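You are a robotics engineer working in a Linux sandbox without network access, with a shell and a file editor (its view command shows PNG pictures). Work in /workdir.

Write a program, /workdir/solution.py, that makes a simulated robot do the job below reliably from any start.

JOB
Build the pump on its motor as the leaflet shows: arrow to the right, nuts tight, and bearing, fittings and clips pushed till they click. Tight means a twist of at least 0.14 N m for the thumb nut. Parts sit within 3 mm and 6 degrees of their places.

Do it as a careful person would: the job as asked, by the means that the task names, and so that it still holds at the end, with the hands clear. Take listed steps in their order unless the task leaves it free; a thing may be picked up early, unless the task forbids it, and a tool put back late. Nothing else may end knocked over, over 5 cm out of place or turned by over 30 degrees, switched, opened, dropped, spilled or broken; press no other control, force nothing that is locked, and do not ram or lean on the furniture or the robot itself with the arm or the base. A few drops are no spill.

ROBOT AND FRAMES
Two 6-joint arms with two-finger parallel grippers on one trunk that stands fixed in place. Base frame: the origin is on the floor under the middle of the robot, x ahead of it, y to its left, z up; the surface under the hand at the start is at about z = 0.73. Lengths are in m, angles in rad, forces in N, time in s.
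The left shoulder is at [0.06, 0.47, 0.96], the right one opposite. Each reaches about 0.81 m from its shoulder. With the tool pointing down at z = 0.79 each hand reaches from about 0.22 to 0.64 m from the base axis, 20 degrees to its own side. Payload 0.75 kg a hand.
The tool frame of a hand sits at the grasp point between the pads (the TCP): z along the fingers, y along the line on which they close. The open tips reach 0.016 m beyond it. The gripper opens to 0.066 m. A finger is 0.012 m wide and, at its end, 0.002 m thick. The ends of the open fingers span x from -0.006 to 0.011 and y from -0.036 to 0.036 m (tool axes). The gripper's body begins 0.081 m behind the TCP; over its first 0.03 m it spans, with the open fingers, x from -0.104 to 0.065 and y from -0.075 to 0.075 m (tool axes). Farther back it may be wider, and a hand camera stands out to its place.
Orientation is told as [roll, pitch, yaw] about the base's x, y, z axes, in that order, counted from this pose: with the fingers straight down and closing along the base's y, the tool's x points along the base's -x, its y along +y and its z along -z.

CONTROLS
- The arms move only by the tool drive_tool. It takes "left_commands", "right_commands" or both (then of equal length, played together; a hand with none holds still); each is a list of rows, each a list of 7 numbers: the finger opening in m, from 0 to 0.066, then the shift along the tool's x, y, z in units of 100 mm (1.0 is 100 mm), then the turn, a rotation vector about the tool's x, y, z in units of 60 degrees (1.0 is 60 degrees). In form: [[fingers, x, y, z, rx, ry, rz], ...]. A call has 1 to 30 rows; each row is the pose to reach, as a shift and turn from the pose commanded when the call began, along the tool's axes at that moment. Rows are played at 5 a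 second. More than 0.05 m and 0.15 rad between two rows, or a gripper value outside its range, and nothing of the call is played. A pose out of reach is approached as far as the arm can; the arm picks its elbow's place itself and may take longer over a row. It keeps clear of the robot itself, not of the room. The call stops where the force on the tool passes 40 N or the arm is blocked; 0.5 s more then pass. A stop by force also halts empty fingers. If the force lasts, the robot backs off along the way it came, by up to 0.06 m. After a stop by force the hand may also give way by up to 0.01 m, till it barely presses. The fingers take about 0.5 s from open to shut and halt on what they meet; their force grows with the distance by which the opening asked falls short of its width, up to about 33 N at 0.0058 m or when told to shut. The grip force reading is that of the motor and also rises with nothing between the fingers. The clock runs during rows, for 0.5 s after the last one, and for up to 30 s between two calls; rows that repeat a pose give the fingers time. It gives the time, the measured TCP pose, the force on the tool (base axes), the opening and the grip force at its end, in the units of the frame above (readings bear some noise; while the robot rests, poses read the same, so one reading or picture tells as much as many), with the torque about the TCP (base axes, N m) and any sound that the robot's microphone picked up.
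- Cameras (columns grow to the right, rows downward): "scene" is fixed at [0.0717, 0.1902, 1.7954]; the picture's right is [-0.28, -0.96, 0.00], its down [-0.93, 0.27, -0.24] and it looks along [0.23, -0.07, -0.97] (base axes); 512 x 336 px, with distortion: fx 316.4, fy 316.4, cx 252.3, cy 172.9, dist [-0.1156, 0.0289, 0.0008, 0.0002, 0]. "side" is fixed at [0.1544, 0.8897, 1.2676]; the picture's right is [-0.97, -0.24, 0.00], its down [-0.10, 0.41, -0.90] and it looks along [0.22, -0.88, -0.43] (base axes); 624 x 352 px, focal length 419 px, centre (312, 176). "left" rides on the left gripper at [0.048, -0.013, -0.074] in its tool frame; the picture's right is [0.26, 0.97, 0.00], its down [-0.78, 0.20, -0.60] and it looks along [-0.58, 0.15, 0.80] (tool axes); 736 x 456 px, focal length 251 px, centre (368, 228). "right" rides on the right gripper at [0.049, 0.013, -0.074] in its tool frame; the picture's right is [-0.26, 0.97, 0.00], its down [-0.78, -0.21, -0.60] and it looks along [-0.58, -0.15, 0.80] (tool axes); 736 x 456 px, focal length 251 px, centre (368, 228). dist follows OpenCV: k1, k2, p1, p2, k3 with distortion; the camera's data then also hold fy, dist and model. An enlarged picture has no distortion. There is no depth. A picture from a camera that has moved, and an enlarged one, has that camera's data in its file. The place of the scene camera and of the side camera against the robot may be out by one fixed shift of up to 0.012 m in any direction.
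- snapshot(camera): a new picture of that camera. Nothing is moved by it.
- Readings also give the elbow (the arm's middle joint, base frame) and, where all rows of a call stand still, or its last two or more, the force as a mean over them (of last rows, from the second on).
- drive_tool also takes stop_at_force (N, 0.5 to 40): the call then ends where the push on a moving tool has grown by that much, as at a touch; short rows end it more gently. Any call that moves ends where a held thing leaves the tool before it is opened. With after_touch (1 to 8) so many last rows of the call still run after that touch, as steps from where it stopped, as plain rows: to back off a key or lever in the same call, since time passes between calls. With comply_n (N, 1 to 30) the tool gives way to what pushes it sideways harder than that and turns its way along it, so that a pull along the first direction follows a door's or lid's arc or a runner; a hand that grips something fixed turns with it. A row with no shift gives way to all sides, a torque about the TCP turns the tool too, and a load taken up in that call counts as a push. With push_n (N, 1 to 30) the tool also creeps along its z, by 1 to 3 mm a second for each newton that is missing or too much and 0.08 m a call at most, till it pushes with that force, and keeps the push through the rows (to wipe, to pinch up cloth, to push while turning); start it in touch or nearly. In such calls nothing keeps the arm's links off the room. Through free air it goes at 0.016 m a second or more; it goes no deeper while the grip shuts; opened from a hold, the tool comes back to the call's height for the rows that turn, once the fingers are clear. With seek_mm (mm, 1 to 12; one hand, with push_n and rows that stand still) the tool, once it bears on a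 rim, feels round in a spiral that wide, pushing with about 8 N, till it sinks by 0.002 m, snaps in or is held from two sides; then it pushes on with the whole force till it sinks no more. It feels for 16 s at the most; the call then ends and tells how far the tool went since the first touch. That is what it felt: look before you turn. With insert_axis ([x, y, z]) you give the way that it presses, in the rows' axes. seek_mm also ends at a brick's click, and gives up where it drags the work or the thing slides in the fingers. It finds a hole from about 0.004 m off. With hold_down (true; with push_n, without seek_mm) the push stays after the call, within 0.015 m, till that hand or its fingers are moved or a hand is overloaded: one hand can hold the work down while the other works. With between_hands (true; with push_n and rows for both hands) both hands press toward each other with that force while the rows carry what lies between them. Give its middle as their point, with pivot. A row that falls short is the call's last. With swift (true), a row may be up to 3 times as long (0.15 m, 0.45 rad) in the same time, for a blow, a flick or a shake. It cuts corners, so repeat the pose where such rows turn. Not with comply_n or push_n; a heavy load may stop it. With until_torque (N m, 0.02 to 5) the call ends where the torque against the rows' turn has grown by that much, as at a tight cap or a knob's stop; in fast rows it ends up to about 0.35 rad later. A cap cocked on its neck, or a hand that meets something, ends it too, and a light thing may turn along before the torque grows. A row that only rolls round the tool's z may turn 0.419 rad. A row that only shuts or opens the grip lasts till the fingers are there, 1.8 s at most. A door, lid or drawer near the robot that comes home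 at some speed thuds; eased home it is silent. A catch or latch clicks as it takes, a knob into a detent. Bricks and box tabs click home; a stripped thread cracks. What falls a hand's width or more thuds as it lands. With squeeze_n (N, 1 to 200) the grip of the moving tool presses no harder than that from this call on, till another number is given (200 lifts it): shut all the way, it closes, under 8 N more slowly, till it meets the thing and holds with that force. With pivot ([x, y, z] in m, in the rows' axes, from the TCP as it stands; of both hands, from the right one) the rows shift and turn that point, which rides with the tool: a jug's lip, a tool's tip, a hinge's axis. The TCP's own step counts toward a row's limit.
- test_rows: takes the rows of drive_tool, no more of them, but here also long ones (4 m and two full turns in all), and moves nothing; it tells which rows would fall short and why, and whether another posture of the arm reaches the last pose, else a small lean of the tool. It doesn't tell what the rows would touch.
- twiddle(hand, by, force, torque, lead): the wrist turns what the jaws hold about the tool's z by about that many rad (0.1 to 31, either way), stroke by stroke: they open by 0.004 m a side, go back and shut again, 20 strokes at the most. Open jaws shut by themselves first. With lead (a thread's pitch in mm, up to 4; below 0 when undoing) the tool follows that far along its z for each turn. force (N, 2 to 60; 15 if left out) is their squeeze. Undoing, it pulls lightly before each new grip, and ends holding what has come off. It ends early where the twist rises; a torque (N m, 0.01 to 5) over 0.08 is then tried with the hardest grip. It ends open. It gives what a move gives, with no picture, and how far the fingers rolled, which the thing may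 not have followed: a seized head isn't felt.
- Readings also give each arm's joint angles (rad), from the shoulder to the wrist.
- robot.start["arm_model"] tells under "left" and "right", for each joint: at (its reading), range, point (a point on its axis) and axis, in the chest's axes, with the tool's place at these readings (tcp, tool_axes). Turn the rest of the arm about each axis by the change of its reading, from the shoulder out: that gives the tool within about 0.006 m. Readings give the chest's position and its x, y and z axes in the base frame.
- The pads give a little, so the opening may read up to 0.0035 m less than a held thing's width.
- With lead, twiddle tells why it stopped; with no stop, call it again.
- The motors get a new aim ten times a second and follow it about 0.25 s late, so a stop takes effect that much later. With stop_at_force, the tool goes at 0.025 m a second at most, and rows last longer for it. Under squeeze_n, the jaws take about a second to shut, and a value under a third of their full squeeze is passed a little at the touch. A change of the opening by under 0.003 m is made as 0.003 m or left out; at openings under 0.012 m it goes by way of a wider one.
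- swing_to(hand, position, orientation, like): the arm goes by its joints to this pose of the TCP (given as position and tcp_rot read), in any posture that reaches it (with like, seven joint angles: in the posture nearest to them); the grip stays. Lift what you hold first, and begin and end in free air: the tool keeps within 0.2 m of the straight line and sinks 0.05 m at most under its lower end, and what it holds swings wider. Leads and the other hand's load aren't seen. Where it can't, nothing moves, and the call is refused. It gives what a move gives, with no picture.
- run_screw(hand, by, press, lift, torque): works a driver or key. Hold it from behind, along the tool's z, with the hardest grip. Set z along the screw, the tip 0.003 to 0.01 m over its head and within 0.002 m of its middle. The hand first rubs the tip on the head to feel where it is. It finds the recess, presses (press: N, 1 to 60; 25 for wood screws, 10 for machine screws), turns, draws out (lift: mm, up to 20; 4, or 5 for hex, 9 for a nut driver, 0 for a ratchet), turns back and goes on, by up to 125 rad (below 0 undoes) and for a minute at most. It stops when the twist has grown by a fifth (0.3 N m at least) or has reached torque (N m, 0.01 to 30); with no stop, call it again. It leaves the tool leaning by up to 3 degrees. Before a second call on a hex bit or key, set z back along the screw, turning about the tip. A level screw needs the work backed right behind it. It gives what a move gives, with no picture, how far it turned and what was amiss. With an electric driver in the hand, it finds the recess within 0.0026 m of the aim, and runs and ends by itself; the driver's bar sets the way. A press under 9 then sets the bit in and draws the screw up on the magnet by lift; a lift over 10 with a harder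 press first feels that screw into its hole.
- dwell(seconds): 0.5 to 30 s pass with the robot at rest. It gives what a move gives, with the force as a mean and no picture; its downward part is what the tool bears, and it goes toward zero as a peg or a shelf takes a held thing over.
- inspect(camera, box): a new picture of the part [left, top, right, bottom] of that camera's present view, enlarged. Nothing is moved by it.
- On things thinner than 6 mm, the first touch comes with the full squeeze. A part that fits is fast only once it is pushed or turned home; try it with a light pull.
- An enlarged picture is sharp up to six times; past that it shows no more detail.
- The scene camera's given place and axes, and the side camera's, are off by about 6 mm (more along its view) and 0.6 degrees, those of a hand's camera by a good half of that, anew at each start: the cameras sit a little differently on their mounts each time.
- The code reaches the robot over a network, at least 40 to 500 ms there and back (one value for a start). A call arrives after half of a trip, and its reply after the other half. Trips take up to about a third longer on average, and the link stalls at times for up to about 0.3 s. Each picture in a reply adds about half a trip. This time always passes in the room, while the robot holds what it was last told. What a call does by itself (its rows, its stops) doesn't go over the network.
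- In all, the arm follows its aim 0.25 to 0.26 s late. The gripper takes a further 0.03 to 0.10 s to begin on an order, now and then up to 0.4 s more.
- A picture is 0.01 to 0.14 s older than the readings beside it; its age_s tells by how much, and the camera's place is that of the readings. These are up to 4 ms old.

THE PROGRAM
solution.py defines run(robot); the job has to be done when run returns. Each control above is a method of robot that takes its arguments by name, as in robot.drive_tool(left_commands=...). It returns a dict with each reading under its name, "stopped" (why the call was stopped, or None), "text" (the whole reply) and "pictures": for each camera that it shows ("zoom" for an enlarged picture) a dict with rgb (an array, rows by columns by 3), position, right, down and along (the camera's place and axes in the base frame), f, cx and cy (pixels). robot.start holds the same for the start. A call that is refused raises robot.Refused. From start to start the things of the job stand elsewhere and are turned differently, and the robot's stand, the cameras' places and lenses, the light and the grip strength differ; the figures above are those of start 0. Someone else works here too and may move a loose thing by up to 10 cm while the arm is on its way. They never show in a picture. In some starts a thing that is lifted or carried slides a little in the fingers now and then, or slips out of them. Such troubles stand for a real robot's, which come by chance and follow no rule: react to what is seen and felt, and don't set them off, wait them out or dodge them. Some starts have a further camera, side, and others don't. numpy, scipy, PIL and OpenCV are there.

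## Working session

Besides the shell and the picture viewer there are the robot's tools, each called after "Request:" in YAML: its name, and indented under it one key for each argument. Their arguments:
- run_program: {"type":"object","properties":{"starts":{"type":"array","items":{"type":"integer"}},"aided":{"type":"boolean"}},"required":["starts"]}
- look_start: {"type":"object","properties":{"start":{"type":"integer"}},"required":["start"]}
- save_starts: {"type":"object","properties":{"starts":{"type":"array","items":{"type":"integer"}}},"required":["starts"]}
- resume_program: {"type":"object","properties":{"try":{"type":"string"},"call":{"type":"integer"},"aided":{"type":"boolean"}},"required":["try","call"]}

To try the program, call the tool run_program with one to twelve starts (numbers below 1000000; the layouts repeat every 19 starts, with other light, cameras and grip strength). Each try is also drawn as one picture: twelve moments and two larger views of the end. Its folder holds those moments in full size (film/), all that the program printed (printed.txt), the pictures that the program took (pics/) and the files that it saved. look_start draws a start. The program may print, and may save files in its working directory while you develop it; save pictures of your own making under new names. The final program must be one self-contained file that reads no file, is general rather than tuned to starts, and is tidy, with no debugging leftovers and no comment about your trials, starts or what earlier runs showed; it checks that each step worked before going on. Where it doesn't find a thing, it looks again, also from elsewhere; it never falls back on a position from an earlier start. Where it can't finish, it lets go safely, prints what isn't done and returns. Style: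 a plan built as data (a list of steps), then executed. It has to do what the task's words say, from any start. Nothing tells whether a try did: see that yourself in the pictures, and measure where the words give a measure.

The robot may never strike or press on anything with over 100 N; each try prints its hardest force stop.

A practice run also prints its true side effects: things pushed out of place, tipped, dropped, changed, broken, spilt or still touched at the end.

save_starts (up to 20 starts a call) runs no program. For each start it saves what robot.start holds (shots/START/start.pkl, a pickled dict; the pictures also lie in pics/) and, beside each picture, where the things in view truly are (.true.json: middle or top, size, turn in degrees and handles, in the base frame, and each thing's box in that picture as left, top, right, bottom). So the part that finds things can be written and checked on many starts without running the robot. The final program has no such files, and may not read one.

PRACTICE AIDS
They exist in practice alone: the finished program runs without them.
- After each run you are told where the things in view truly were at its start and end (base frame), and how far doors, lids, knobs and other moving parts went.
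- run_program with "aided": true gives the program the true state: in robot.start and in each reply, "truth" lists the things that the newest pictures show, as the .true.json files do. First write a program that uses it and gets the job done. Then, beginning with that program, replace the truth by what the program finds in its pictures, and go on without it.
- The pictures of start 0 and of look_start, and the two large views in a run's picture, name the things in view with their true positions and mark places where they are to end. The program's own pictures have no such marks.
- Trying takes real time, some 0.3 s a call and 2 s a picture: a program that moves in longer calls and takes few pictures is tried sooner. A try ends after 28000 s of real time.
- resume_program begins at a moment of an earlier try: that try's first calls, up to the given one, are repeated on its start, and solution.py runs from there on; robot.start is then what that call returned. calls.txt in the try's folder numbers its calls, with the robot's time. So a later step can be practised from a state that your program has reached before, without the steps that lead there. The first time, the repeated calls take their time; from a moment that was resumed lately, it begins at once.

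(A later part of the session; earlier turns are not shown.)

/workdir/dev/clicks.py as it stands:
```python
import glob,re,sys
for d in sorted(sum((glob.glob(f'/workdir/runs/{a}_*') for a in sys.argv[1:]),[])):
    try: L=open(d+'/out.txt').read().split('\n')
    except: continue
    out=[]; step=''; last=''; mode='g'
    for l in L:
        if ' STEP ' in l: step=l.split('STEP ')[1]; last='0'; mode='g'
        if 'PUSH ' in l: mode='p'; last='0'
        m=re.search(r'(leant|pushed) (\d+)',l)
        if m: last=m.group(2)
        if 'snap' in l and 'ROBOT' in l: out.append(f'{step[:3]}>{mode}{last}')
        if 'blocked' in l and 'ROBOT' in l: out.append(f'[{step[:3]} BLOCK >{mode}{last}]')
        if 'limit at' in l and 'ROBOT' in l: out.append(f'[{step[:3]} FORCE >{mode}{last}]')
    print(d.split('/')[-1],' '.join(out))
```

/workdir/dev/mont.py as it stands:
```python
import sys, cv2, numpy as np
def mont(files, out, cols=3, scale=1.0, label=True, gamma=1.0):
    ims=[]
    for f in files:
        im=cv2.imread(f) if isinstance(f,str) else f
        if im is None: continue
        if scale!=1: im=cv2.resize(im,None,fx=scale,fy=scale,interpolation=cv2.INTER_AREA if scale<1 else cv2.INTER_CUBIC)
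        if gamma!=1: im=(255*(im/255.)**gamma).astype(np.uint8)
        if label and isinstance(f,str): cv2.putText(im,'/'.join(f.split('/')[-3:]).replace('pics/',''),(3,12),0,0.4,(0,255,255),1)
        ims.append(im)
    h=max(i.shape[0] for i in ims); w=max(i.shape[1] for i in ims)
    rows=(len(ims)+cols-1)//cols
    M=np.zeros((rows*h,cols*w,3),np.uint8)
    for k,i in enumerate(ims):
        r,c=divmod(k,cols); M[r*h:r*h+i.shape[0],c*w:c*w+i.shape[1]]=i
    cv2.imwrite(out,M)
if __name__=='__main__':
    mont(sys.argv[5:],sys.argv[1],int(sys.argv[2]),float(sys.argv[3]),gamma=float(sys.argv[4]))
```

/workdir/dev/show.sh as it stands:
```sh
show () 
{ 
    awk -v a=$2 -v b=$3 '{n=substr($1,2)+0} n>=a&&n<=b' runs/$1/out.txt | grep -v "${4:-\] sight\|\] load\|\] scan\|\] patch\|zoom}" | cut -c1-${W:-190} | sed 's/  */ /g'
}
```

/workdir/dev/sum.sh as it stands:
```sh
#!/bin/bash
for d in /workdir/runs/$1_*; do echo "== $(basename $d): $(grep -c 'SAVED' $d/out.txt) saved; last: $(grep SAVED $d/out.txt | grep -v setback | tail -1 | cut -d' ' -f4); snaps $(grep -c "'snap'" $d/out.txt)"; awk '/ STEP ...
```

Request:
run_program:
  starts: [53,54,55,56,57,58,59,60,61,62,63,64]
  aided: true

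```text
start 53: the program ran to its end; ended at 2395 s after 1343 calls; force stops 2, the hardest at 45 N; side effects: none; picture: runs/079_start53/film.png
truly, at the start (base frame, m): bearing housing middle [0.333, -0.119, 0.741], turned 80.0 degrees; pump diaphragm middle [0.654, -0.39, 0.735], turned -88.0 degrees; valve plate middle [0.667, 0.196, 0.736], turned 155.0 degrees; valve cartridge middle [0.36, -0.024, 0.739], turned -173.0 degrees; valve cartridge middle [0.544, -0.166, 0.749], turned 5.0 degrees; valve cartridge middle [0.441, -0.101, 0.739], turned -62.0 degrees; valve cartridge middle [0.324, 0.156, 0.739], turned -132.0 degrees; pump cover middle [0.391, -0.562, 0.745], turned -124.0 degrees; drive bearing middle [0.302, -0.048, 0.737], turned 118.0 degrees; thumb nut middle [0.36, -0.259, 0.737], turned 48.0 degrees; thumb nut middle [0.326, -0.385, 0.737], turned 95.0 degrees; thumb nut middle [0.613, -0.307, 0.737], turned 62.0 degrees; thumb nut middle [0.551, -0.357, 0.737], turned -125.0 degrees; port fitting middle [0.437, 0.215, 0.742], turned 90.0 degrees; port clip middle [0.5, -0.374, 0.737], turned -22.0 degrees; port fitting middle [0.407, -0.379, 0.742], turned 115.0 degrees
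truly, at the end (base frame, m): bearing housing middle [0.509, -0.201, 0.833], turned 90.0 degrees; pump diaphragm middle [0.509, -0.2, 0.842], turned -90.0 degrees; valve plate middle [0.51, -0.2, 0.854], turned 91.0 degrees; valve cartridge middle [0.526, -0.2, 0.861], turned -128.0 degrees; valve cartridge middle [0.495, -0.2, 0.862], turned -9.0 degrees; valve cartridge middle [0.509, -0.185, 0.862], turned -91.0 degrees; valve cartridge middle [0.51, -0.216, 0.861], turned -179.0 degrees; pump cover middle [0.51, -0.2, 0.875], turned -90.0 degrees; drive bearing middle [0.51, -0.2, 0.829], turned 123.0 degrees; thumb nut middle [0.488, -0.178, 0.897], turned 115.0 degrees; thumb nut middle [0.532, -0.222, 0.897], turned 138.0 degrees; thumb nut middle [0.532, -0.178, 0.897], turned -168.0 degrees; thumb nut middle [0.488, -0.222, 0.897], turned 39.0 degrees; port fitting middle [0.51, -0.142, 0.874], turned 0.0 degrees; port clip middle [0.51, -0.16, 0.882], turned 90.0 degrees; port fitting middle [0.51, -0.257, 0.874], turned 0.0 degrees

start 54: the program crashed; ended at 332 s after 218 calls; force stops 0; side effects: quad housing is still touched; picture: runs/079_start54/film.png
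truly, at the start (base frame, m): bearing housing middle [0.263, -0.192, 0.741], turned 71.0 degrees; pump diaphragm middle [0.554, -0.069, 0.735], turned 20.0 degrees; valve plate middle [0.456, 0.103, 0.736], turned -26.0 degrees; valve cartridge middle [0.239, -0.025, 0.739], turned 85.0 degrees; valve cartridge middle [0.315, 0.063, 0.739], turned -177.0 degrees; valve cartridge middle [0.285, -0.028, 0.739], turned 27.0 degrees; valve cartridge middle [0.419, -0.045, 0.749], turned -116.0 degrees; pump cover middle [0.502, -0.27, 0.745], turned -114.0 degrees; drive bearing middle [0.229, 0.113, 0.737], turned 173.0 degrees; thumb nut middle [0.284, -0.078, 0.737], turned 173.0 degrees; thumb nut middle [0.352, -0.214, 0.737], turned 75.0 degrees; thumb nut middle [0.419, -0.228, 0.737], turned -148.0 degrees; thumb nut middle [0.397, -0.305, 0.737], turned -162.0 degrees; port fitting middle [0.347, 0.321, 0.742], turned 99.0 degrees; port clip middle [0.344, -0.417, 0.737], turned 18.0 degrees; port fitting middle [0.304, -0.285, 0.742], turned 112.0 degrees
truly, at the end (base frame, m): bearing housing middle [0.208, -0.124, 0.775], turned 74.0 degrees; pump diaphragm middle [0.554, -0.069, 0.735], turned 20.0 degrees; valve plate middle [0.456, 0.103, 0.736], turned -26.0 degrees; valve cartridge middle [0.239, -0.025, 0.739], turned 85.0 degrees; valve cartridge middle [0.315, 0.063, 0.739], turned -177.0 degrees; valve cartridge middle [0.285, -0.028, 0.739], turned 27.0 degrees; valve cartridge middle [0.419, -0.045, 0.749], turned -116.0 degrees; pump cover middle [0.502, -0.27, 0.745], turned -114.0 degrees; drive bearing middle [0.41, -0.1, 0.829], turned -49.0 degrees; thumb nut middle [0.284, -0.078, 0.737], turned 173.0 degrees; thumb nut middle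 [0.352, -0.214, 0.737], turned 75.0 degrees; thumb nut middle [0.419, -0.228, 0.737], turned -148.0 degrees; thumb nut middle [0.397, -0.305, 0.737], turned -162.0 degrees; port fitting middle [0.347, 0.321, 0.742], turned 99.0 degrees; port clip middle [0.344, -0.417, 0.737], turned 18.0 degrees; port fitting middle [0.304, -0.285, 0.742], turned 112.0 degrees
Traceback (most recent call last):
  File "solution.py", line 2620, in run
    w=begin(robot); do(w,PLAN,10); w.persist(w.stand_down,patience=3); zoom(w,'end')
                                   ~~~~~~~~~^^^^^^^^^^^^^^^^^^^^^^^^^
  File "solution.py", line 2009, in persist
    raise Setback(str(trouble))
<run_path>.Setback: no free way for the right arm

start 55: the program ran to its end; ended at 2548 s after 1535 calls; force stops 0; side effects: none; picture: runs/079_start55/film.png
truly, at the start (base frame, m): bearing housing middle [0.581, -0.155, 0.741], turned 170.0 degrees; pump diaphragm middle [0.299, 0.334, 0.735], turned 120.0 degrees; valve plate middle [0.553, 0.077, 0.736], turned 82.0 degrees; valve cartridge middle [0.47, 0.24, 0.739], turned 64.0 degrees; valve cartridge middle [0.394, 0.077, 0.739], turned -9.0 degrees; valve cartridge middle [0.492, 0.086, 0.739], turned 97.0 degrees; valve cartridge middle [0.318, -0.079, 0.739], turned 119.0 degrees; pump cover middle [0.271, -0.382, 0.745], turned 177.0 degrees; drive bearing middle [0.445, 0.08, 0.737], turned -175.0 degrees; thumb nut middle [0.437, -0.212, 0.737], turned 60.0 degrees; thumb nut middle [0.384, -0.225, 0.737], turned 74.0 degrees; thumb nut middle [0.376, -0.133, 0.737], turned 59.0 degrees; thumb nut middle [0.358, -0.069, 0.737], turned -6.0 degrees; port fitting middle [0.519, 0.207, 0.742], turned 69.0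 degrees; port clip middle [0.537, -0.242, 0.737], turned -93.0 degrees; port fitting middle [0.297, -0.277, 0.742], turned 128.0 degrees
truly, at the end (base frame, m): bearing housing middle [0.461, -0.05, 0.833], turned -90.0 degrees; pump diaphragm middle [0.46, -0.05, 0.842], turned 180.0 degrees; valve plate middle [0.461, -0.05, 0.854], turned 0.0 degrees; valve cartridge middle [0.445, -0.051, 0.861], turned -107.0 degrees; valve cartridge middle [0.477, -0.051, 0.861], turned 50.0 degrees; valve cartridge middle [0.46, -0.067, 0.861], turned 38.0 degrees; valve cartridge middle [0.46, -0.034, 0.862], turned 165.0 degrees; pump cover middle [0.461, -0.049, 0.875], turned -90.0 degrees; drive bearing middle [0.46, -0.05, 0.829], turned -87.0 degrees; thumb nut middle [0.438, -0.028, 0.897], turned -170.0 degrees; thumb nut middle [0.482, -0.072, 0.897], turned 87.0 degrees; thumb nut middle [0.438, -0.072, 0.897], turned 133.0 degrees; thumb nut middle [0.482, -0.028, 0.897], turned 91.0 degrees; port fitting middle [0.461, 0.008, 0.874], turned 170.0 degrees; port clip middle [0.461, -0.089, 0.882], turned -90.0 degrees; port fitting middle [0.461, -0.106, 0.874], turned 0.0 degrees

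start 56: the program ran to its end; ended at 2314 s after 1219 calls; force stops 0; side effects: none; picture: runs/079_start56/film.png
truly, at the start (base frame, m): bearing housing middle [0.248, 0.319, 0.741], turned -86.0 degrees; pump diaphragm middle [0.255, 0.008, 0.735], turned 161.0 degrees; valve plate middle [0.541, 0.285, 0.736], turned 135.0 degrees; valve cartridge middle [0.276, 0.155, 0.739], turned -161.0 degrees; valve cartridge middle [0.428, 0.266, 0.739], turned -166.0 degrees; valve cartridge middle [0.459, 0.244, 0.739], turned -35.0 degrees; valve cartridge middle [0.432, -0.189, 0.739], turned 121.0 degrees; pump cover middle [0.572, -0.053, 0.745], turned 31.0 degrees; drive bearing middle [0.333, 0.023, 0.737], turned 112.0 degrees; thumb nut middle [0.401, -0.282, 0.737], turned 154.0 degrees; thumb nut middle [0.445, -0.246, 0.737], turned -180.0 degrees; thumb nut middle [0.563, -0.126, 0.737], turned -24.0 degrees; thumb nut middle [0.338, -0.257, 0.737], turned -103.0 degrees; port fitting middle [0.426, 0.342, 0.742], turned 78.0 degrees; port clip middle [0.488, -0.351, 0.747], turned -93.0 degrees; port fitting middle [0.306, -0.338, 0.742], turned 98.0 degrees
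truly, at the end (base frame, m): bearing housing middle [0.409, -0.1, 0.833], turned 0.0 degrees; pump diaphragm middle [0.41, -0.101, 0.842], turned 90.0 degrees; valve plate middle [0.41, -0.101, 0.854], turned 0.0 degrees; valve cartridge middle [0.41, -0.085, 0.862], turned 90.0 degrees; valve cartridge middle [0.394, -0.101, 0.862], turned -82.0 degrees; valve cartridge middle [0.411, -0.117, 0.862], turned -150.0 degrees; pump cover middle [0.41, -0.099, 0.875], turned -90.0 degrees; drive bearing middle [0.41, -0.1, 0.829], turned 33.0 degrees; thumb nut middle [0.388, -0.122, 0.897], turned -81.0 degrees; thumb nut middle [0.432, -0.122, 0.897], turned -148.0 degrees; thumb nut middle [0.432, -0.078, 0.897], turned 108.0 degrees; thumb nut middle [0.388, -0.078, 0.897], turned -2.0 degrees; port fitting middle [0.41, -0.042, 0.874], turned 180.0 degrees; port clip middle [0.409, -0.14, 0.882], turned 90.0 degrees; port fitting middle [0.409, -0.157, 0.874], turned 0.0 degrees; port clip middle [0.41, -0.059, 0.882], turned -89.0 degrees

start 57: the program ran to its end; ended at 3039 s after 1577 calls; force stops 0; side effects: none; picture: runs/079_start57/film.png
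truly, at the start (base frame, m): bearing housing middle [0.259, 0.318, 0.741], turned -129.0 degrees; pump diaphragm middle [0.614, 0.382, 0.735], turned 68.0 degrees; valve plate middle [0.376, 0.145, 0.736], turned -18.0 degrees; valve cartridge middle [0.248, 0.166, 0.739], turned -177.0 degrees; valve cartridge middle [0.295, 0.192, 0.739], turned 119.0 degrees; valve cartridge middle [0.541, 0.153, 0.739], turned 93.0 degrees; valve cartridge middle [0.386, -0.007, 0.736], turned -105.0 degrees; pump cover middle [0.27, -0.081, 0.745], turned -123.0 degrees; drive bearing middle [0.349, -0.015, 0.737], turned 174.0 degrees; thumb nut middle [0.363, -0.102, 0.737], turned 104.0 degrees; thumb nut middle [0.344, -0.186, 0.737], turned 27.0 degrees; thumb nut middle [0.477, -0.168, 0.737], turned -171.0 degrees; thumb nut middle [0.41, -0.11, 0.737], turned 145.0 degrees; port fitting middle [0.505, 0.257, 0.742], turned 76.0 degrees; port clip middle [0.561, -0.21, 0.737], turned 168.0 degrees; port fitting middle [0.311, -0.244, 0.742], turned 54.0 degrees
truly, at the end (base frame, m): bearing housing middle [0.461, 0.0, 0.833], turned -90.0 degrees; pump diaphragm middle [0.461, 0.0, 0.842], turned 0.0 degrees; valve plate middle [0.461, -0.001, 0.854], turned -90.0 degrees; valve cartridge middle [0.461, -0.016, 0.861], turned 88.0 degrees; valve cartridge middle [0.461, 0.015, 0.861], turned -93.0 degrees; valve cartridge middle [0.477, -0.001, 0.862], turned 98.0 degrees; pump cover middle [0.461, 0.0, 0.875], turned -90.0 degrees; drive bearing middle [0.46, 0.0, 0.829], turned -101.0 degrees; thumb nut middle [0.482, 0.022, 0.897], turned 136.0 degrees; thumb nut middle [0.482, -0.022, 0.897], turned -70.0 degrees; thumb nut middle [0.438, -0.022, 0.897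], turned -109.0 degrees; thumb nut middle [0.438, 0.022, 0.897], turned 147.0 degrees; port fitting middle [0.461, 0.057, 0.874], turned 1.0 degrees; port clip middle [0.461, 0.04, 0.882], turned 90.0 degrees; port fitting middle [0.461, -0.057, 0.874], turned 0.0 degrees; port clip middle [0.461, -0.04, 0.882], turned -90.0 degrees

start 58: the program ran to its end; ended at 2599 s after 1401 calls; force stops 0; side effects: none; picture: runs/079_start58/film.png
truly, at the start (base frame, m): bearing housing middle [0.434, 0.031, 0.741], turned -17.0 degrees; pump diaphragm middle [0.464, 0.152, 0.735], turned -12.0 degrees; valve plate middle [0.564, 0.182, 0.736], turned -2.0 degrees; valve cartridge middle [0.392, 0.136, 0.736], turned 79.0 degrees; valve cartridge middle [0.501, -0.02, 0.739], turned -156.0 degrees; valve cartridge middle [0.532, 0.083, 0.739], turned -114.0 degrees; valve cartridge middle [0.285, -0.061, 0.739], turned -119.0 degrees; pump cover middle [0.296, 0.026, 0.745], turned 119.0 degrees; drive bearing middle [0.194, 0.088, 0.737], turned -93.0 degrees; thumb nut middle [0.388, -0.226, 0.737], turned -54.0 degrees; thumb nut middle [0.23, -0.19, 0.737], turned 71.0 degrees; thumb nut middle [0.53, -0.204, 0.737], turned -176.0 degrees; thumb nut middle [0.479, -0.282, 0.737], turned -39.0 degrees; port fitting middle [0.465, 0.268, 0.742], turned 57.0 degrees; port clip middle [0.562, -0.321, 0.737], turned 16.0 degrees; port fitting middle [0.32, -0.326, 0.742], turned 79.0 degrees
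truly, at the end (base frame, m): bearing housing middle [0.411, -0.101, 0.833], turned 0.0 degrees; pump diaphragm middle [0.409, -0.101, 0.842], turned -90.0 degrees; valve plate middle [0.41, -0.101, 0.854], turned 0.0 degrees; pump cover middle [0.41, -0.1, 0.875], turned -90.0 degrees; drive bearing middle [0.41, -0.1, 0.829], turned 29.0 degrees; thumb nut middle [0.388, -0.078, 0.897], turned 55.0 degrees; thumb nut middle [0.432, -0.122, 0.897], turned 127.0 degrees; thumb nut middle [0.432, -0.078, 0.897], turned -11.0 degrees; thumb nut middle [0.388, -0.122, 0.897], turned 105.0 degrees; port fitting middle [0.41, -0.043, 0.874], turned 180.0 degrees; port clip middle [0.41, -0.06, 0.882], turned -89.0 degrees; port fitting middle [0.41, -0.157, 0.874], turned 0.0 degrees; port clip middle [0.41, -0.14, 0.882], turned -89.0 degrees

start 59: the program ran to its end; ended at 2627 s after 1336 calls; force stops 0; side effects: none; picture: runs/079_start59/film.png
truly, at the start (base frame, m): bearing housing middle [0.539, 0.272, 0.741], turned 15.0 degrees; pump diaphragm middle [0.596, 0.185, 0.735], turned -14.0 degrees; valve plate middle [0.334, 0.124, 0.736], turned 28.0 degrees; valve cartridge middle [0.302, 0.295, 0.739], turned -126.0 degrees; valve cartridge middle [0.383, 0.25, 0.739], turned 74.0 degrees; valve cartridge middle [0.637, 0.387, 0.739], turned 116.0 degrees; valve cartridge middle [0.612, 0.266, 0.739], turned -159.0 degrees; pump cover middle [0.449, -0.28, 0.745], turned 4.0 degrees; drive bearing middle [0.452, 0.323, 0.737], turned 17.0 degrees; thumb nut middle [0.336, 0.019, 0.737], turned 69.0 degrees; thumb nut middle [0.284, 0.038, 0.737], turned 15.0 degrees; thumb nut middle [0.503, -0.036, 0.737], turned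 71.0 degrees; thumb nut middle [0.398, -0.041, 0.737], turned 16.0 degrees; port fitting middle [0.409, 0.529, 0.742], turned 108.0 degrees; port clip middle [0.569, -0.013, 0.737], turned -76.0 degrees; port fitting middle [0.335, -0.13, 0.742], turned 72.0 degrees
truly, at the end (base frame, m): bearing housing middle [0.459, 0.15, 0.833], turned 0.0 degrees; pump diaphragm middle [0.459, 0.151, 0.842], turned -90.0 degrees; valve plate middle [0.46, 0.15, 0.854], turned 90.0 degrees; valve cartridge middle [0.445, 0.15, 0.861], turned -73.0 degrees; valve cartridge middle [0.46, 0.134, 0.862], turned 160.0 degrees; valve cartridge middle [0.46, 0.166, 0.862], turned 108.0 degrees; valve cartridge middle [0.476, 0.15, 0.861], turned 116.0 degrees; pump cover middle [0.459, 0.151, 0.875], turned -90.0 degrees; drive bearing middle [0.46, 0.15, 0.829], turned 12.0 degrees; thumb nut middle [0.438, 0.128, 0.897], turned -98.0 degrees; thumb nut middle [0.438, 0.172, 0.897], turned -123.0 degrees; thumb nut middle [0.482, 0.128, 0.897], turned 171.0 degrees; thumb nut middle [0.482, 0.172, 0.897], turned -169.0 degrees; port fitting middle [0.46, 0.094, 0.874], turned 0.0 degrees; port clip middle [0.459, 0.191, 0.882], turned -90.0 degrees; port fitting middle [0.459, 0.208, 0.874], turned 0.0 degrees

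start 60: the program ran to its end; ended at 2925 s after 1403 calls; force stops 0; side effects: none; picture: runs/079_start60/film.png
truly, at the start (base frame, m): bearing housing middle [0.276, 0.059, 0.741], turned -29.0 degrees; pump diaphragm middle [0.246, 0.406, 0.735], turned 89.0 degrees; valve plate middle [0.252, 0.193, 0.736], turned 110.0 degrees; valve cartridge middle [0.328, 0.303, 0.736], turned -1.0 degrees; valve cartridge middle [0.575, 0.226, 0.739], turned 130.0 degrees; valve cartridge middle [0.454, 0.161, 0.739], turned -148.0 degrees; valve cartridge middle [0.579, 0.324, 0.739], turned 105.0 degrees; pump cover middle [0.401, -0.389, 0.745], turned 2.0 degrees; drive bearing middle [0.365, 0.119, 0.737], turned -46.0 degrees; thumb nut middle [0.274, -0.086, 0.737], turned 96.0 degrees; thumb nut middle [0.281, -0.135, 0.737], turned -159.0 degrees; thumb nut middle [0.439, -0.119, 0.737], turned 174.0 degrees; thumb nut middle [0.491, -0.264, 0.737], turned -3.0 degrees; port fitting middle [0.315, 0.363, 0.742], turned 71.0 degrees; port clip middle [0.499, -0.183, 0.737], turned -5.0 degrees; port fitting middle [0.37, -0.232, 0.742], turned 82.0 degrees
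truly, at the end (base frame, m): bearing housing middle [0.411, 0.0, 0.833], turned 1.0 degrees; pump diaphragm middle [0.411, 0.0, 0.842], turned -180.0 degrees; valve plate middle [0.41, 0.0, 0.854], turned -179.0 degrees; valve cartridge middle [0.395, 0.0, 0.861], turned -12.0 degrees; valve cartridge middle [0.426, 0.0, 0.861], turned 26.0 degrees; valve cartridge middle [0.41, 0.016, 0.861], turned 111.0 degrees; pump cover middle [0.41, -0.001, 0.875], turned -90.0 degrees; drive bearing middle [0.41, 0.0, 0.829], turned 88.0 degrees; thumb nut middle [0.388, -0.022, 0.897], turned -171.0 degrees; thumb nut middle [0.432, 0.022, 0.897], turned -55.0 degrees; thumb nut middle [0.388, 0.022, 0.897], turned -104.0 degrees; thumb nut middle [0.432, -0.022, 0.897], turned 60.0 degrees; port fitting middle [0.409, 0.057, 0.874], turned -180.0 degrees; port clip middle [0.41, 0.04, 0.882], turned 91.0 degrees; port fitting middle [0.41, -0.058, 0.874], turned 0.0 degrees; port clip middle [0.41, -0.041, 0.882], turned 91.0 degrees

start 61: the program ran to its end; ended at 3317 s after 1727 calls; force stops 0; side effects: none; picture: runs/079_start61/film.png
truly, at the start (base frame, m): bearing housing middle [0.342, -0.119, 0.741], turned 2.0 degrees; pump diaphragm middle [0.64, 0.094, 0.735], turned 116.0 degrees; valve plate middle [0.312, 0.301, 0.736], turned -9.0 degrees; valve cartridge middle [0.329, 0.112, 0.739], turned 136.0 degrees; valve cartridge middle [0.441, 0.159, 0.739], turned -33.0 degrees; valve cartridge middle [0.429, 0.127, 0.739], turned 125.0 degrees; valve cartridge middle [0.524, 0.309, 0.739], turned -94.0 degrees; pump cover middle [0.354, -0.006, 0.745], turned 90.0 degrees; drive bearing middle [0.419, 0.035, 0.737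], turned 3.0 degrees; thumb nut middle [0.555, -0.116, 0.737], turned -78.0 degrees; thumb nut middle [0.473, -0.258, 0.737], turned -101.0 degrees; thumb nut middle [0.468, -0.112, 0.737], turned -173.0 degrees; thumb nut middle [0.6, -0.127, 0.737], turned -61.0 degrees; port fitting middle [0.385, 0.41, 0.742], turned 109.0 degrees; port clip middle [0.534, -0.193, 0.737], turned 86.0 degrees; port fitting middle [0.42, -0.183, 0.742], turned 119.0 degrees
truly, at the end (base frame, m): bearing housing middle [0.51, -0.001, 0.833], turned 179.0 degrees; pump diaphragm middle [0.511, 0.0, 0.842], turned 180.0 degrees; valve plate middle [0.511, 0.0, 0.854], turned -91.0 degrees; valve cartridge middle [0.526, 0.0, 0.861], turned 53.0 degrees; pump cover middle [0.51, -0.001, 0.875], turned -90.0 degrees; drive bearing middle [0.51, 0.0, 0.829], turned 56.0 degrees; thumb nut middle [0.488, -0.022, 0.897], turned -17.0 degrees; thumb nut middle [0.532, -0.022, 0.897], turned -173.0 degrees; thumb nut middle [0.488, 0.022, 0.897], turned 124.0 degrees; thumb nut middle [0.532, 0.022, 0.897], turned -54.0 degrees; port fitting middle [0.51, 0.057, 0.874], turned 180.0 degrees; port clip middle [0.51, 0.04, 0.882], turned 90.0 degrees; port fitting middle [0.51, -0.058, 0.874], turned 0.0 degrees; port clip middle [0.51, -0.041, 0.882], turned -90.0 degrees; pump parts board middle [0.44, 0.27, 0.737], turned -90.0 degrees

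start 62: the program ran to its end; ended at 3336 s after 1667 calls; force stops 0; side effects: none; picture: runs/079_start62/film.png
truly, at the start (base frame, m): bearing housing middle [0.285, 0.38, 0.741], turned -14.0 degrees; pump diaphragm middle [0.314, 0.044, 0.735], turned 166.0 degrees; valve plate middle [0.607, 0.133, 0.736], turned -86.0 degrees; valve cartridge middle [0.468, 0.347, 0.739], turned 52.0 degrees; valve cartridge middle [0.497, 0.143, 0.739], turned -22.0 degrees; valve cartridge middle [0.343, 0.212, 0.739], turned -1.0 degrees; valve cartridge middle [0.428, 0.421, 0.739], turned 10.0 degrees; pump cover middle [0.561, 0.048, 0.745], turned -13.0 degrees; drive bearing middle [0.289, 0.119, 0.737], turned 114.0 degrees; thumb nut middle [0.287, -0.124, 0.737], turned -166.0 degrees; thumb nut middle [0.292, -0.32, 0.737], turned 64.0 degrees; thumb nut middle [0.339, -0.136, 0.737], turned -6.0 degrees; thumb nut middle [0.294, -0.171, 0.737], turned 174.0 degrees; port fitting middle [0.415, 0.349, 0.742], turned 95.0 degrees; port clip middle [0.389, -0.25, 0.737], turned -134.0 degrees; port fitting middle [0.39, -0.323, 0.742], turned 70.0 degrees
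truly, at the end (base frame, m): bearing housing middle [0.46, -0.05, 0.833], turned 0.0 degrees; pump diaphragm middle [0.46, -0.05, 0.842], turned 180.0 degrees; valve plate middle [0.46, -0.05, 0.854], turned 180.0 degrees; valve cartridge middle [0.476, -0.05, 0.862], turned 65.0 degrees; valve cartridge middle [0.46, -0.034, 0.861], turned -111.0 degrees; valve cartridge middle [0.46, -0.066, 0.861], turned 11.0 degrees; valve cartridge middle [0.444, -0.05, 0.861], turned 71.0 degrees; pump cover middle [0.461, -0.05, 0.875], turned -90.0 degrees; drive bearing middle [0.46, -0.05, 0.829], turned -117.0 degrees; thumb nut middle [0.438, -0.072, 0.897], turned 0.0 degrees; thumb nut middle [0.482, -0.072, 0.897], turned 25.0 degrees; thumb nut middle [0.482, -0.028, 0.897], turned -58.0 degrees; thumb nut middle [0.438, -0.028, 0.897], turned 174.0 degrees; port fitting middle [0.46, 0.007, 0.874], turned -180.0 degrees; port clip middle [0.461, -0.09, 0.882], turned 91.0 degrees; port fitting middle [0.461, -0.107, 0.874], turned 0.0 degrees

start 63: the program ran to its end; ended at 2587 s after 1467 calls; force stops 0; side effects: none; picture: runs/079_start63/film.png
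truly, at the start (base frame, m): bearing housing middle [0.336, -0.113, 0.741], turned 159.0 degrees; pump diaphragm middle [0.345, 0.049, 0.735], turned 90.0 degrees; valve plate middle [0.482, 0.112, 0.736], turned -68.0 degrees; valve cartridge middle [0.662, 0.194, 0.739], turned -158.0 degrees; valve cartridge middle [0.609, 0.107, 0.739], turned 55.0 degrees; valve cartridge middle [0.591, -0.036, 0.739], turned 107.0 degrees; valve cartridge middle [0.257, 0.039, 0.739], turned -29.0 degrees; pump cover middle [0.573, -0.305, 0.745], turned -123.0 degrees; drive bearing middle [0.268, 0.162, 0.737], turned 43.0 degrees; thumb nut middle [0.356, -0.246, 0.737], turned 124.0 degrees; thumb nut middle [0.393, -0.192, 0.737], turned 102.0 degrees; thumb nut middle [0.541, -0.207, 0.737], turned -91.0 degrees; thumb nut middle [0.5, -0.241, 0.737], turned -64.0 degrees; port fitting middle [0.378, 0.364, 0.742], turned 94.0 degrees; port clip middle [0.503, -0.295, 0.737], turned -88.0 degrees; port fitting middle [0.338, -0.345, 0.742], turned 82.0 degrees
truly, at the end (base frame, m): bearing housing middle [0.46, -0.049, 0.833], turned -90.0 degrees; pump diaphragm middle [0.46, -0.05, 0.842], turned 90.0 degrees; valve plate middle [0.461, -0.05, 0.854], turned -180.0 degrees; valve cartridge middle [0.461, -0.034, 0.861], turned -121.0 degrees; valve cartridge middle [0.461, -0.066, 0.861], turned -110.0 degrees; valve cartridge middle [0.476, -0.05, 0.861], turned -78.0 degrees; pump cover middle [0.461, -0.049, 0.875], turned -90.0 degrees; drive bearing middle [0.46, -0.05, 0.829], turned 151.0 degrees; thumb nut middle [0.482, -0.072, 0.897], turned -78.0 degrees; thumb nut middle [0.438, -0.028, 0.897], turned -145.0 degrees; thumb nut middle [0.438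, -0.072, 0.897], turned 25.0 degrees; port fitting middle [0.46, 0.008, 0.874], turned -180.0 degrees; port clip middle [0.461, -0.009, 0.882], turned -89.0 degrees; port fitting middle [0.461, -0.106, 0.874], turned 0.0 degrees; port clip middle [0.461, -0.089, 0.882], turned -89.0 degrees; pump parts board middle [0.39, 0.22, 0.737], turned -90.0 degrees

start 64: the program ran to its end; ended at 2347 s after 1336 calls; force stops 0; side effects: none; picture: runs/079_start64/film.png
truly, at the start (base frame, m): bearing housing middle [0.449, 0.073, 0.741], turned -39.0 degrees; pump diaphragm middle [0.542, -0.221, 0.735], turned 122.0 degrees; valve plate middle [0.568, -0.038, 0.736], turned -142.0 degrees; valve cartridge middle [0.36, 0.033, 0.739], turned 147.0 degrees; valve cartridge middle [0.307, -0.159, 0.739], turned 118.0 degrees; valve cartridge middle [0.24, 0.167, 0.739], turned 9.0 degrees; valve cartridge middle [0.517, 0.224, 0.739], turned -78.0 degrees; pump cover middle [0.285, -0.491, 0.745], turned -159.0 degrees; drive bearing middle [0.276, 0.047, 0.737], turned -91.0 degrees; thumb nut middle [0.246, -0.218, 0.737], turned -112.0 degrees; thumb nut middle [0.279, -0.321, 0.737], turned -130.0 degrees; thumb nut middle [0.303, -0.214, 0.737], turned 7.0 degrees; thumb nut middle [0.451, -0.249, 0.737], turned 8.0 degrees; port fitting middle [0.256, 0.226, 0.742], turned 89.0 degrees; port clip middle [0.381, -0.203, 0.737], turned 133.0 degrees; port fitting middle [0.338, -0.338, 0.742], turned 88.0 degrees
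truly, at the end (base frame, m): bearing housing middle [0.409, -0.099, 0.833], turned 0.0 degrees; pump diaphragm middle [0.409, -0.1, 0.842], turned 180.0 degrees; valve plate middle [0.41, -0.1, 0.854], turned -180.0 degrees; valve cartridge middle [0.425, -0.1, 0.861], turned -169.0 degrees; valve cartridge middle [0.41, -0.115, 0.861], turned -83.0 degrees; valve cartridge middle [0.394, -0.099, 0.861], turned 77.0 degrees; pump cover middle [0.411, -0.099, 0.875], turned -90.0 degrees; drive bearing middle [0.41, -0.1, 0.829], turned 41.0 degrees; thumb nut middle [0.388, -0.078, 0.897], turned -44.0 degrees; thumb nut middle [0.432, -0.122, 0.897], turned -71.0 degrees; thumb nut middle [0.388, -0.122, 0.897], turned 94.0 degrees; port fitting middle [0.411, -0.042, 0.874], turned 180.0 degrees; port clip middle [0.411, -0.059, 0.882], turned -90.0 degrees; port fitting middle [0.41, -0.156, 0.874], turned 0.0 degrees; port clip middle [0.411, -0.139, 0.882], turned -90.0 degrees; pump parts board middle [0.34, 0.17, 0.737], turned -90.0 degrees
```

```bash
cd /workdir; dev/sum.sh 079 | cut -c1-190; python3 dev/clicks.py 079 | tail -20
```

```text
== 079_start53: 30 saved; last: clip_2; snaps 5
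 <> [124 225s] EXTRA clip [ 574.47 -493.93 733.14]
 <> [124 225s] EXTRA holder [441.13 71.95 734.29]
 <cartridge 4 > [440 798s] SETBACK the fingers don't get round the cartridge
 <cartridge 4 > [442 818s] ROBOT drive_tool stopped in row 8 (right hand): the force on the tool passed its limit at 44 N (the readings are from after the stop); the commanded pose is
 <cartridge 4 > [442 818s] SETBACK the right arm was stopped on its way
 <cartridge 4 > [458 858s] SETBACK the fingers don't get round the cartridge
 <cartridge 4 > [461 877s] ROBOT drive_tool stopped in row 8 (right hand): the force on the tool passed its limit at 45 N (the readings are from after the stop); the commanded pose is
 <cartridge 4 > [461 877s] SETBACK the right arm was stopped on its way
 <cartridge 4 > [479 923s] ROBOT drive_tool stopped in row 7 (right hand): the arm was blocked (hand on something outside); the commanded pose is now the measured one []
 <cartridge 4 > [479 923s] SETBACK the right arm was stopped on its way
== 079_start54: 15 saved; last: bearing; snaps 1
 <> [110 198s] EXTRA holder [341.3 172.73 733.42]
 <> [110 198s] EXTRA clip [ 481.35 -520.34 734.07]
 <bearing housing > [161 300s] SETBACK the bearing housing has been moved
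 <bearing housing > [206 363s] SETBACK no free way for the right arm
 <bearing housing > [207 365s] SETBACK no free way for the right arm
 <bearing housing > [208 366s] SETBACK no free way for the right arm
 <bearing housing > [209 368s] SETBACK no free way for the right arm
 <bearing housing > [210 370s] SETBACK no free way for the right arm
 <bearing housing > [211 371s] SETBACK no free way for the right arm
 <bearing housing > [212 372s] SETBACK no free way for the right arm
 <bearing housing > [213 374s] SETBACK no free way for the right arm
 <bearing housing > [214 375s] SETBACK no free way for the right arm
 <bearing housing > [215 376s] FAILED no free way for the right arm
 <bearing housing > [215 377s] SETBACK no free way for the right arm
 <bearing housing > [216 380s] SETBACK no free way for the right arm
 <bearing housing > [217 382s] SETBACK no free way for the right arm
== 079_start55: 26 saved; last: clip_2; snaps 5
 <> [115 216s] EXTRA clip [ 503.11 -374.35 734.34]
 <> [115 216s] EXTRA holder [396.58 219.56 733.52]
 <cover > [527 904s] ROBOT drive_tool stopped in row 8 (right hand): the held thing left the tool; the commanded pose is now the measured one []
 <cover > [527 904s] SETBACK the right arm was stopped on its way
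== 079_start56: 26 saved; last: clip_2; snaps 5
 <> [111 200s] EXTRA clip [ 433.67 -402.72 734.18]
 <> [111 200s] EXTRA holder [337.81 171.38 736.77]
 <diaphragm > [198 348s] ROBOT drive_tool stopped in row 3 (right hand): the held thing left the tool; the commanded pose is now the measured one []
 <thumb nut 2> [622 1212s] SETBACK the thumb nut has been moved
== 079_start57: 28 saved; last: clip_2; snaps 5
 <> [132 260s] EXTRA clip [ 456.41 -250.66 735.96]
 <> [132 260s] EXTRA holder [390.05 274.45 731.69]
 <thumb nut 4> [1062 2179s] SETBACK the fingers don't find the thumb nut 4
 <thumb nut 2> [1260 2584s] SETBACK the fingers don't find the thumb nut 2
 <clip 2 > [1532 3251s] SETBACK the fingers don't get round the clip
== 079_start58: 28 saved; last: clip_2; snaps 5
 <> [110 204s] EXTRA holder [331.16 140.63 735.81]
 <> [110 204s] EXTRA clip [ 411.81 -475.94 734.07]
 <diaphragm > [214 380s] SETBACK the fingers don't get round the diaphragm
 <cartridge 3 > [431 812s] ROBOT drive_tool stopped in row 15 (right hand): the held thing left the tool; the commanded pose is now the measured one []
 <cartridge 3 > [431 812s] SETBACK the right arm was stopped on its way
 <thumb nut 4> [1069 2332s] ROBOT drive_tool stopped in row 3 (right hand): the held thing left the tool; the commanded pose is now the measured one []
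 <clip 1 > [1268 2810s] ROBOT drive_tool stopped in row 7 (right hand): the held thing left the tool; the commanded pose is now the measured one []
 <clip 1 > [1268 2810s] SETBACK the right arm was stopped on its way
== 079_start59: 28 saved; last: clip_2; snaps 5
 <> [132 245s] EXTRA clip [ 250.12 -124.35 736.71]
 <> [132 245s] EXTRA holder [395.84 416.66 731.17]
 <thumb nut 4> [930 2134s] SETBACK the fingers don't find the thumb nut 4
 <clip 2 > [1241 2935s] SETBACK the clip isn't where it was
 <clip 2 > [1259 2961s] SETBACK the fingers don't get round the clip
== 079_start60: 28 saved; last: clip_2; snaps 5
 <> [106 197s] EXTRA clip [ 484.74 -317.28 735.57]
 <> [106 197s] EXTRA holder [368.79 239.02 736.78]
 <diaphragm > [230 460s] SETBACK the diaphragm isn't seen in its place
 <clip 2 > [1292 3009s] ROBOT drive_tool stopped in row 7 (right hand): the held thing left the tool; the commanded pose is now the measured one []
 <clip 2 > [1292 3009s] SETBACK the clip isn't in the fingers
 <clip 2 > [1328 3075s] SETBACK the clip isn't where it was
== 079_start61: 26 saved; last: clip_2; snaps 5
 <> [106 207s] EXTRA clip [ 458.78 -358.25 731.69]
 <> [106 207s] EXTRA holder [445.87 276.04 732.86]
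 <thumb nut 1> [631 1302s] SETBACK the fingers don't find the thumb nut 1
 <thumb nut 4> [1410 3020s] ROBOT drive_tool stopped in row 5 (right hand): the held thing left the tool; the commanded pose is now the measured one []
 <thumb nut 4> [1418 3044s] ROBOT drive_tool stopped in row 5 (right hand): the held thing left the tool; the commanded pose is now the measured one []
 <thumb nut 4> [1436 3102s] ROBOT drive_tool stopped in row 5 (right hand): the held thing left the tool; the commanded pose is now the measured one []
== 079_start62: 32 saved; last: clip_2; snaps 5
 <> [131 258s] EXTRA clip [ 507.42 -390.13 735.08]
 <> [131 258s] EXTRA holder [402.21 190.13 732.9 ]
 <cartridge 1 > [315 586s] SETBACK the cartridge isn't where it was
 <thumb nut 2> [795 1593s] ROBOT drive_tool stopped in row 8 (right hand): the held thing left the tool; the commanded pose is now the measured one []
 <thumb nut 2> [795 1593s] SETBACK the thumb nut isn't in the fingers
 <thumb nut 2> [891 1833s] SETBACK the fingers don't find the thumb nut 2
 <thumb nut 2> [894 1838s] ROBOT drive_tool stopped in row 4 (right hand): the held thing left the tool; the commanded pose is now the measured one []
 <thumb nut 2> [894 1838s] SETBACK the right arm was stopped on its way
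 <thumb nut 2> [914 1891s] SETBACK the fingers don't find the thumb nut 2
 <clip 1 > [1484 3307s] ROBOT drive_tool stopped in row 12 (right hand): the held thing left the tool; the commanded pose is now the measured one []
 <clip 1 > [1484 3307s] SETBACK the right arm was stopped on its way
 <clip 2 > [1575 3481s] ROBOT drive_tool stopped in row 6 (right hand): the held thing left the tool; the commanded pose is now the measured one []
 <clip 2 > [1575 3481s] SETBACK the right arm was stopped on its way
== 079_start63: 25 saved; last: clip_2; snaps 5
 <> [120 214s] EXTRA clip [ 458.9 -403.47 733.43]
 <> [120 214s] EXTRA holder [387.74 223.11 732.62]
 <thumb nut 1> [1163 2305s] ROBOT drive_tool stopped in row 5 (right hand): the held thing left the tool; the commanded pose is now the measured one []
== 079_start64: 27 saved; last: clip_2; snaps 5
 <> [100 180s] EXTRA holder [345.85 171.53 735.59]
 <> [100 180s] EXTRA clip [ 326.41 -267.37 733.94]
 <cartridge 4 > [458 823s] SETBACK the cartridge 4 can't be made out in the fingers
 <cartridge 4 > [470 847s] SETBACK the cartridge 4 can't be made out in the fingers
079_start53 bea>g12 [car FORCE >g0] [car FORCE >g0] [car BLOCK >g0] fit>g20 fit>g16 cli>g7 cli>g12
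079_start54 bea>g12
079_start55 bea>g16 fit>g20 fit>g24 cli>g7 cli>p12
079_start56 bea>g16 fit>g16 fit>g20 cli>g12 cli>g12
079_start57 bea>g7 fit>g20 fit>g24 [fit BLOCK >g24] cli>g7 cli>g12
079_start58 bea>g12 fit>g16 fit>g16 cli>g16 cli>g12
079_start59 bea>g12 fit>g16 fit>g16 cli>g12 cli>g12
079_start60 bea>g16 fit>g16 fit>g16 cli>g7 cli>g12
079_start61 bea>g12 fit>g16 fit>g20 cli>g12 cli>p7
079_start62 bea>g16 fit>g20 fit>g20 cli>g7 cli>g12
079_start63 bea>g16 fit>g20 fit>g20 cli>g7 cli>g24
079_start64 bea>p12 fit>g16 fit>g20 cli>g16 cli>g16
```

```bash
cd /workdir; source dev/show.sh; sed -n '/SAVED bearing call/,$p' runs/079_start54/out.txt | grep -v -e "patch" -e "      \[(" -e "sight" -e " s=0\.[0-4]" | cut -c1-200 | head -50; echo; sed -n '/STEP cartridge 4/,/SAVED cartridge_4/p' runs/079_start53/out.txt | grep -v -e "patch" -e "      \[(" -e "sight" -e " s=0\.[0-4]" -e load -e scan -e mark| cut -c1-260 | head -70
```

```text
[147 277s] SAVED bearing call 147 clock None
[147 277s] STEP bearing housing
[147 277s] LEG bearing housing right 15 True 0.18 [ 265.46 -194.56  738.27] 0.0
[152 287s] gone bearing housing [ 265.46 -194.56  738.27]
[152 288s] scan 96 [ 4.6   0.2  -0.34]
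[158 297s] scan 100 [ 4.6   0.23 -0.39]
[161 300s] SETBACK the bearing housing has been moved
[162 301s] zoom 104 setback
[162 301s] SAVED setback1 call 162 clock None
[164 304s] scan 105 [ 4.44  0.23 -0.4 ]
[172 315s] scan 112 [ 4.46  0.23 -0.4 ]
[179 324s] scan 118 [ 4.51  0.23 -0.4 ]
[180 326s] bearing_housing 119 s=0.79 z=1.6 n=182 [ 206.01 -124.13  728.53]
[187 336s] LEG bearing housing right 22 True 0.22 [ 206.44 -124.23  739.52] 0.0
[191 343s] scan 127 [ 4.47  0.2  -0.34]
[201 356s]    miss [10.34  0.43 21.9 ]
[203 358s]    miss [0.82 1.37 0.06]
[204 359s]    grip 0.0574
[206 363s] load 139 s=0.67 z=2.8 n=418 [12.53 -0.1  22.25]
[206 363s]    held [ 5.88 -1.46 -2.13  0.32 23.21 -0.02] [ 6.68 -0.1  -2.07  0.38 23.1  -0.04]
[206 363s] SETBACK no free way for the right arm
[207 365s] zoom 140 setback
[207 365s] SAVED setback2 call 207 clock None
[207 365s] SETBACK no free way for the right arm
[208 366s] zoom 141 setback
[208 366s] SAVED setback3 call 208 clock None
[208 366s] SETBACK no free way for the right arm
[209 367s] zoom 142 setback
[209 367s] SAVED setback4 call 209 clock None
[209 368s] SETBACK no free way for the right arm
[210 369s] zoom 143 setback
[210 369s] SAVED setback5 call 210 clock None
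[210 370s] SETBACK no free way for the right arm
[211 371s] zoom 144 setback
[211 371s] SAVED setback6 call 211 clock None
[211 371s] SETBACK no free way for the right arm
[212 372s] zoom 145 setback
[212 372s] SAVED setback7 call 212 clock None
[212 372s] SETBACK no free way for the right arm
[213 374s] zoom 146 setback
[213 374s] SAVED setback8 call 213 clock None
[213 374s] SETBACK no free way for the right arm
[214 375s] zoom 147 setback
[214 375s] SAVED setback9 call 214 clock None
[214 375s] SETBACK no free way for the right arm
[215 376s] zoom 148 setback
[215 376s] SAVED setback10 call 215 clock None
[215 376s] FAILED no free way for the right arm
[215 377s] SETBACK no free way for the right arm
[216 379s] zoom 149 setback

[424 763s] STEP cartridge 4
[424 774s] LEG cartridge right 49 True 0.0 [ 542.3  -165.94  747.44] 0.005
[434 792s]    miss [18.04 -2.19 19.06]
[436 794s]    miss [-2.03 -2.7   2.85]
[438 796s]    miss [-2.34 -2.88  3.32]
[440 798s]    miss [-1.01 -2.8   4.12]
[440 798s] SETBACK the fingers don't get round the cartridge
[441 799s] zoom 287 setback
[441 799s] SAVED setback1 call 441 clock None
[441 810s] LEG cartridge right 49 True 0.0 [ 541.99 -164.61  748.55] 0.005
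[442 818s]    ROBOT drive_tool stopped in row 8 (right hand): the force on the tool passed its limit at 44 N (the readings are from after the stop); the commanded pose is now the measured one []
[442 818s]    STOP stopped in row 8 (right hand): the force on the tool passed its limit at 44 N (the readings are from after the stop); the commanded pose is now the measured one [ 0.89  0.98  0.99 -0.92  1.32  1.83] [ 0.88  0.94  1.03 -0.98  1.3   1.94]
[442 818s] SETBACK the right arm was stopped on its way
[443 818s] zoom 288 setback
[443 819s] SAVED setback2 call 443 clock None
[443 832s] LEG cartridge right 49 True 0.0 [ 541.99 -164.61  748.55] 0.005
[452 852s]    miss [15.93 -2.62 21.57]
[454 854s]    miss [-1.02 -4.21  9.18]
[456 856s]    miss [-1.29 -4.38  7.33]
[458 858s]    miss [-1.85 -4.6   8.07]
[458 858s] SETBACK the fingers don't get round the cartridge
[459 859s] zoom 298 setback
[459 859s] SAVED setback3 call 459 clock None
[460 869s] LEG cartridge right 49 True 0.0 [ 542.85 -165.82  748.81] 0.005
[461 877s]    ROBOT drive_tool stopped in row 8 (right hand): the force on the tool passed its limit at 45 N (the readings are from after the stop); the commanded pose is now the measured one []
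[461 877s]    STOP stopped in row 8 (right hand): the force on the tool passed its limit at 45 N (the readings are from after the stop); the commanded pose is now the measured one [ 0.89  0.96  1.03 -0.92  1.29  1.85] [ 0.85  0.96  1.03 -0.97  1.3   1.93]
[461 877s] SETBACK the right arm was stopped on its way
[462 877s] zoom 299 setback
[462 877s] SAVED setback4 call 462 clock None
[462 890s] LEG cartridge right 49 True 0.0 [ 542.85 -165.82  748.81] 0.005
[471 909s]    miss [15.43 -1.4  18.65]
[473 912s]    miss [-0.49 -1.92  2.09]
[475 915s]    miss [ 0.23 -1.38  0.22]
[476 916s]    grip 0.0104
[478 919s]    held [-0.32  2.56 -0.71  2.92  1.14 -3.72] [ 0.38  2.67 -0.61 -1.6   3.04  1.65]
[479 923s]    ROBOT drive_tool stopped in row 7 (right hand): the arm was blocked (hand on something outside); the commanded pose is now the measured one []
[479 923s]    STOP stopped in row 7 (right hand): the arm was blocked (hand on something outside); the commanded pose is now the measured one [ 0.89  1.09  0.86 -0.92  1.46  1.7 ] [ 0.87  0.78  0.98 -0.91  1.71  1.95]
[479 923s] SETBACK the right arm was stopped on its way
[480 923s] zoom 311 setback
[480 923s] SAVED setback5 call 480 clock None
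[482 930s]    J [-1.7 -1.6 52.9  1.1  0.  -0. ] F [-1. -0. -1.] [([0.527, -0.201, 0.861], -129.0, 0), ([0.494, -0.202, 0.914], -10.0, 6), ([0.51, -0.185, 0.863], -92.0, 1), ([0.51, -0.216, 0.861], 180.0, 1)]
[484 933s]    J [ 0.5 -0.3 12.9 -0.7  0.1 -0. ] F [-0. -0.  1.] [([0.527, -0.201, 0.861], -129.0, 0), ([0.495, -0.2, 0.874], -10.0, 5), ([0.51, -0.185, 0.863], -92.0, 1), ([0.51, -0.216, 0.861], 180.0, 1)]
[486 939s]    J [0.8 0.1 4.6 2.7 0.7 0. ] F [-1. -3.  0.] [([0.526, -0.2, 0.861], -129.0, 0), ([0.495, -0.2, 0.866], -10.0, 5), ([0.509, -0.185, 0.863], -92.0, 1), ([0.509, -0.216, 0.861], 180.0, 1)]
[489 945s]    CHECK cartridge 4 [ 0.72 -0.06  4.12  0.76  3.6   0.  ]
[489 946s]    PUSH right 0.0 0.002
[494 955s]    tip [ 0.95 -0.8   3.11]
[496 956s]    tip [0.42 0.59 1.44]
[501 969s]    pushed 4 [ 0.54  2.08 -5.39]
[503 977s]    pushed 8 [ 0.5   2.15 -7.95]
[507 983s]    CHECK cartridge 4 [ 0.75 -0.02 -0.19 -0.42  0.22  0.  ]
[508 983s] zoom 329 done
[508 983s] SAVED cartridge_4 call 508 clock None
```

```bash
cd /workdir; a=runs/079_start54/fits; b=runs/079_start53/fits; ls $a | sed -n 126,141p | tr '\n' ' '; ls $b | sed -n 280,312p | tr '\n' ' '; ls runs/079_start54/film runs/079_start54/pics | head -30 | tr '\n' ' '; python3 dev/mont.py dev/m.png 3 0.7 1 $a/0137* $a/0139* $a/0140* $b/0286* $b/0287* $b/0288* $b/0298* $b/0299* $b/0311*
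```

```text
0126_thumb_nut.jpg 0127_scan.jpg 0128_diaphragm.jpg 0129_diaphragm.jpg 0130_diaphragm.jpg 0131_bearing.jpg 0132_bearing.jpg 0133_bearing.jpg 0134_thumb_nut.jpg 0135_sight.jpg 0136_sight.jpg 0137_sight.jpg 0138_load.jpg 0139_load.jpg 0140_side_setback.jpg 0141_side_setback.jpg 0280_cartridge.jpg 0281_cartridge.jpg 0282_sight.jpg 0283_sight.jpg 0284_sight.jpg 0285_sight.jpg 0286_sight.jpg 0287_side_setback.jpg 0288_side_setback.jpg 0289_scan.jpg 0290_bearing.jpg 0291_cartridge.jpg 0292_cartridge.jpg 0293_sight.jpg 0294_sight.jpg 0295_sight.jpg 0296_sight.jpg 0297_sight.jpg 0298_side_setback.jpg 0299_side_setback.jpg 0300_scan.jpg 0301_bearing.jpg 0302_cartridge.jpg 0303_cartridge.jpg 0304_sight.jpg 0305_sight.jpg 0306_sight.jpg 0307_sight.jpg 0308_sight.jpg 0309_load.jpg 0310_load.jpg 0311_side_setback.jpg 0312_load.jpg runs/079_start54/film: 00_0s.png 01_16s.png 02_35s.png 03_63s.png 04_86s.png 05_105s.png 06_126s.png 07_152s.png 08_184s.png 09_238s.png 10_281s.png 11_332s.png  runs/079_start54/pics: 000_left.json 000_left.png 000_right.json 000_right.png 000_scene.json 000_scene.png 000_side.json 000_side.png 005_zoom.json 005_zoom.png 011_zoom.json 011_zoom.png 015_left.json 015_left.png 018_zoom.json 
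```

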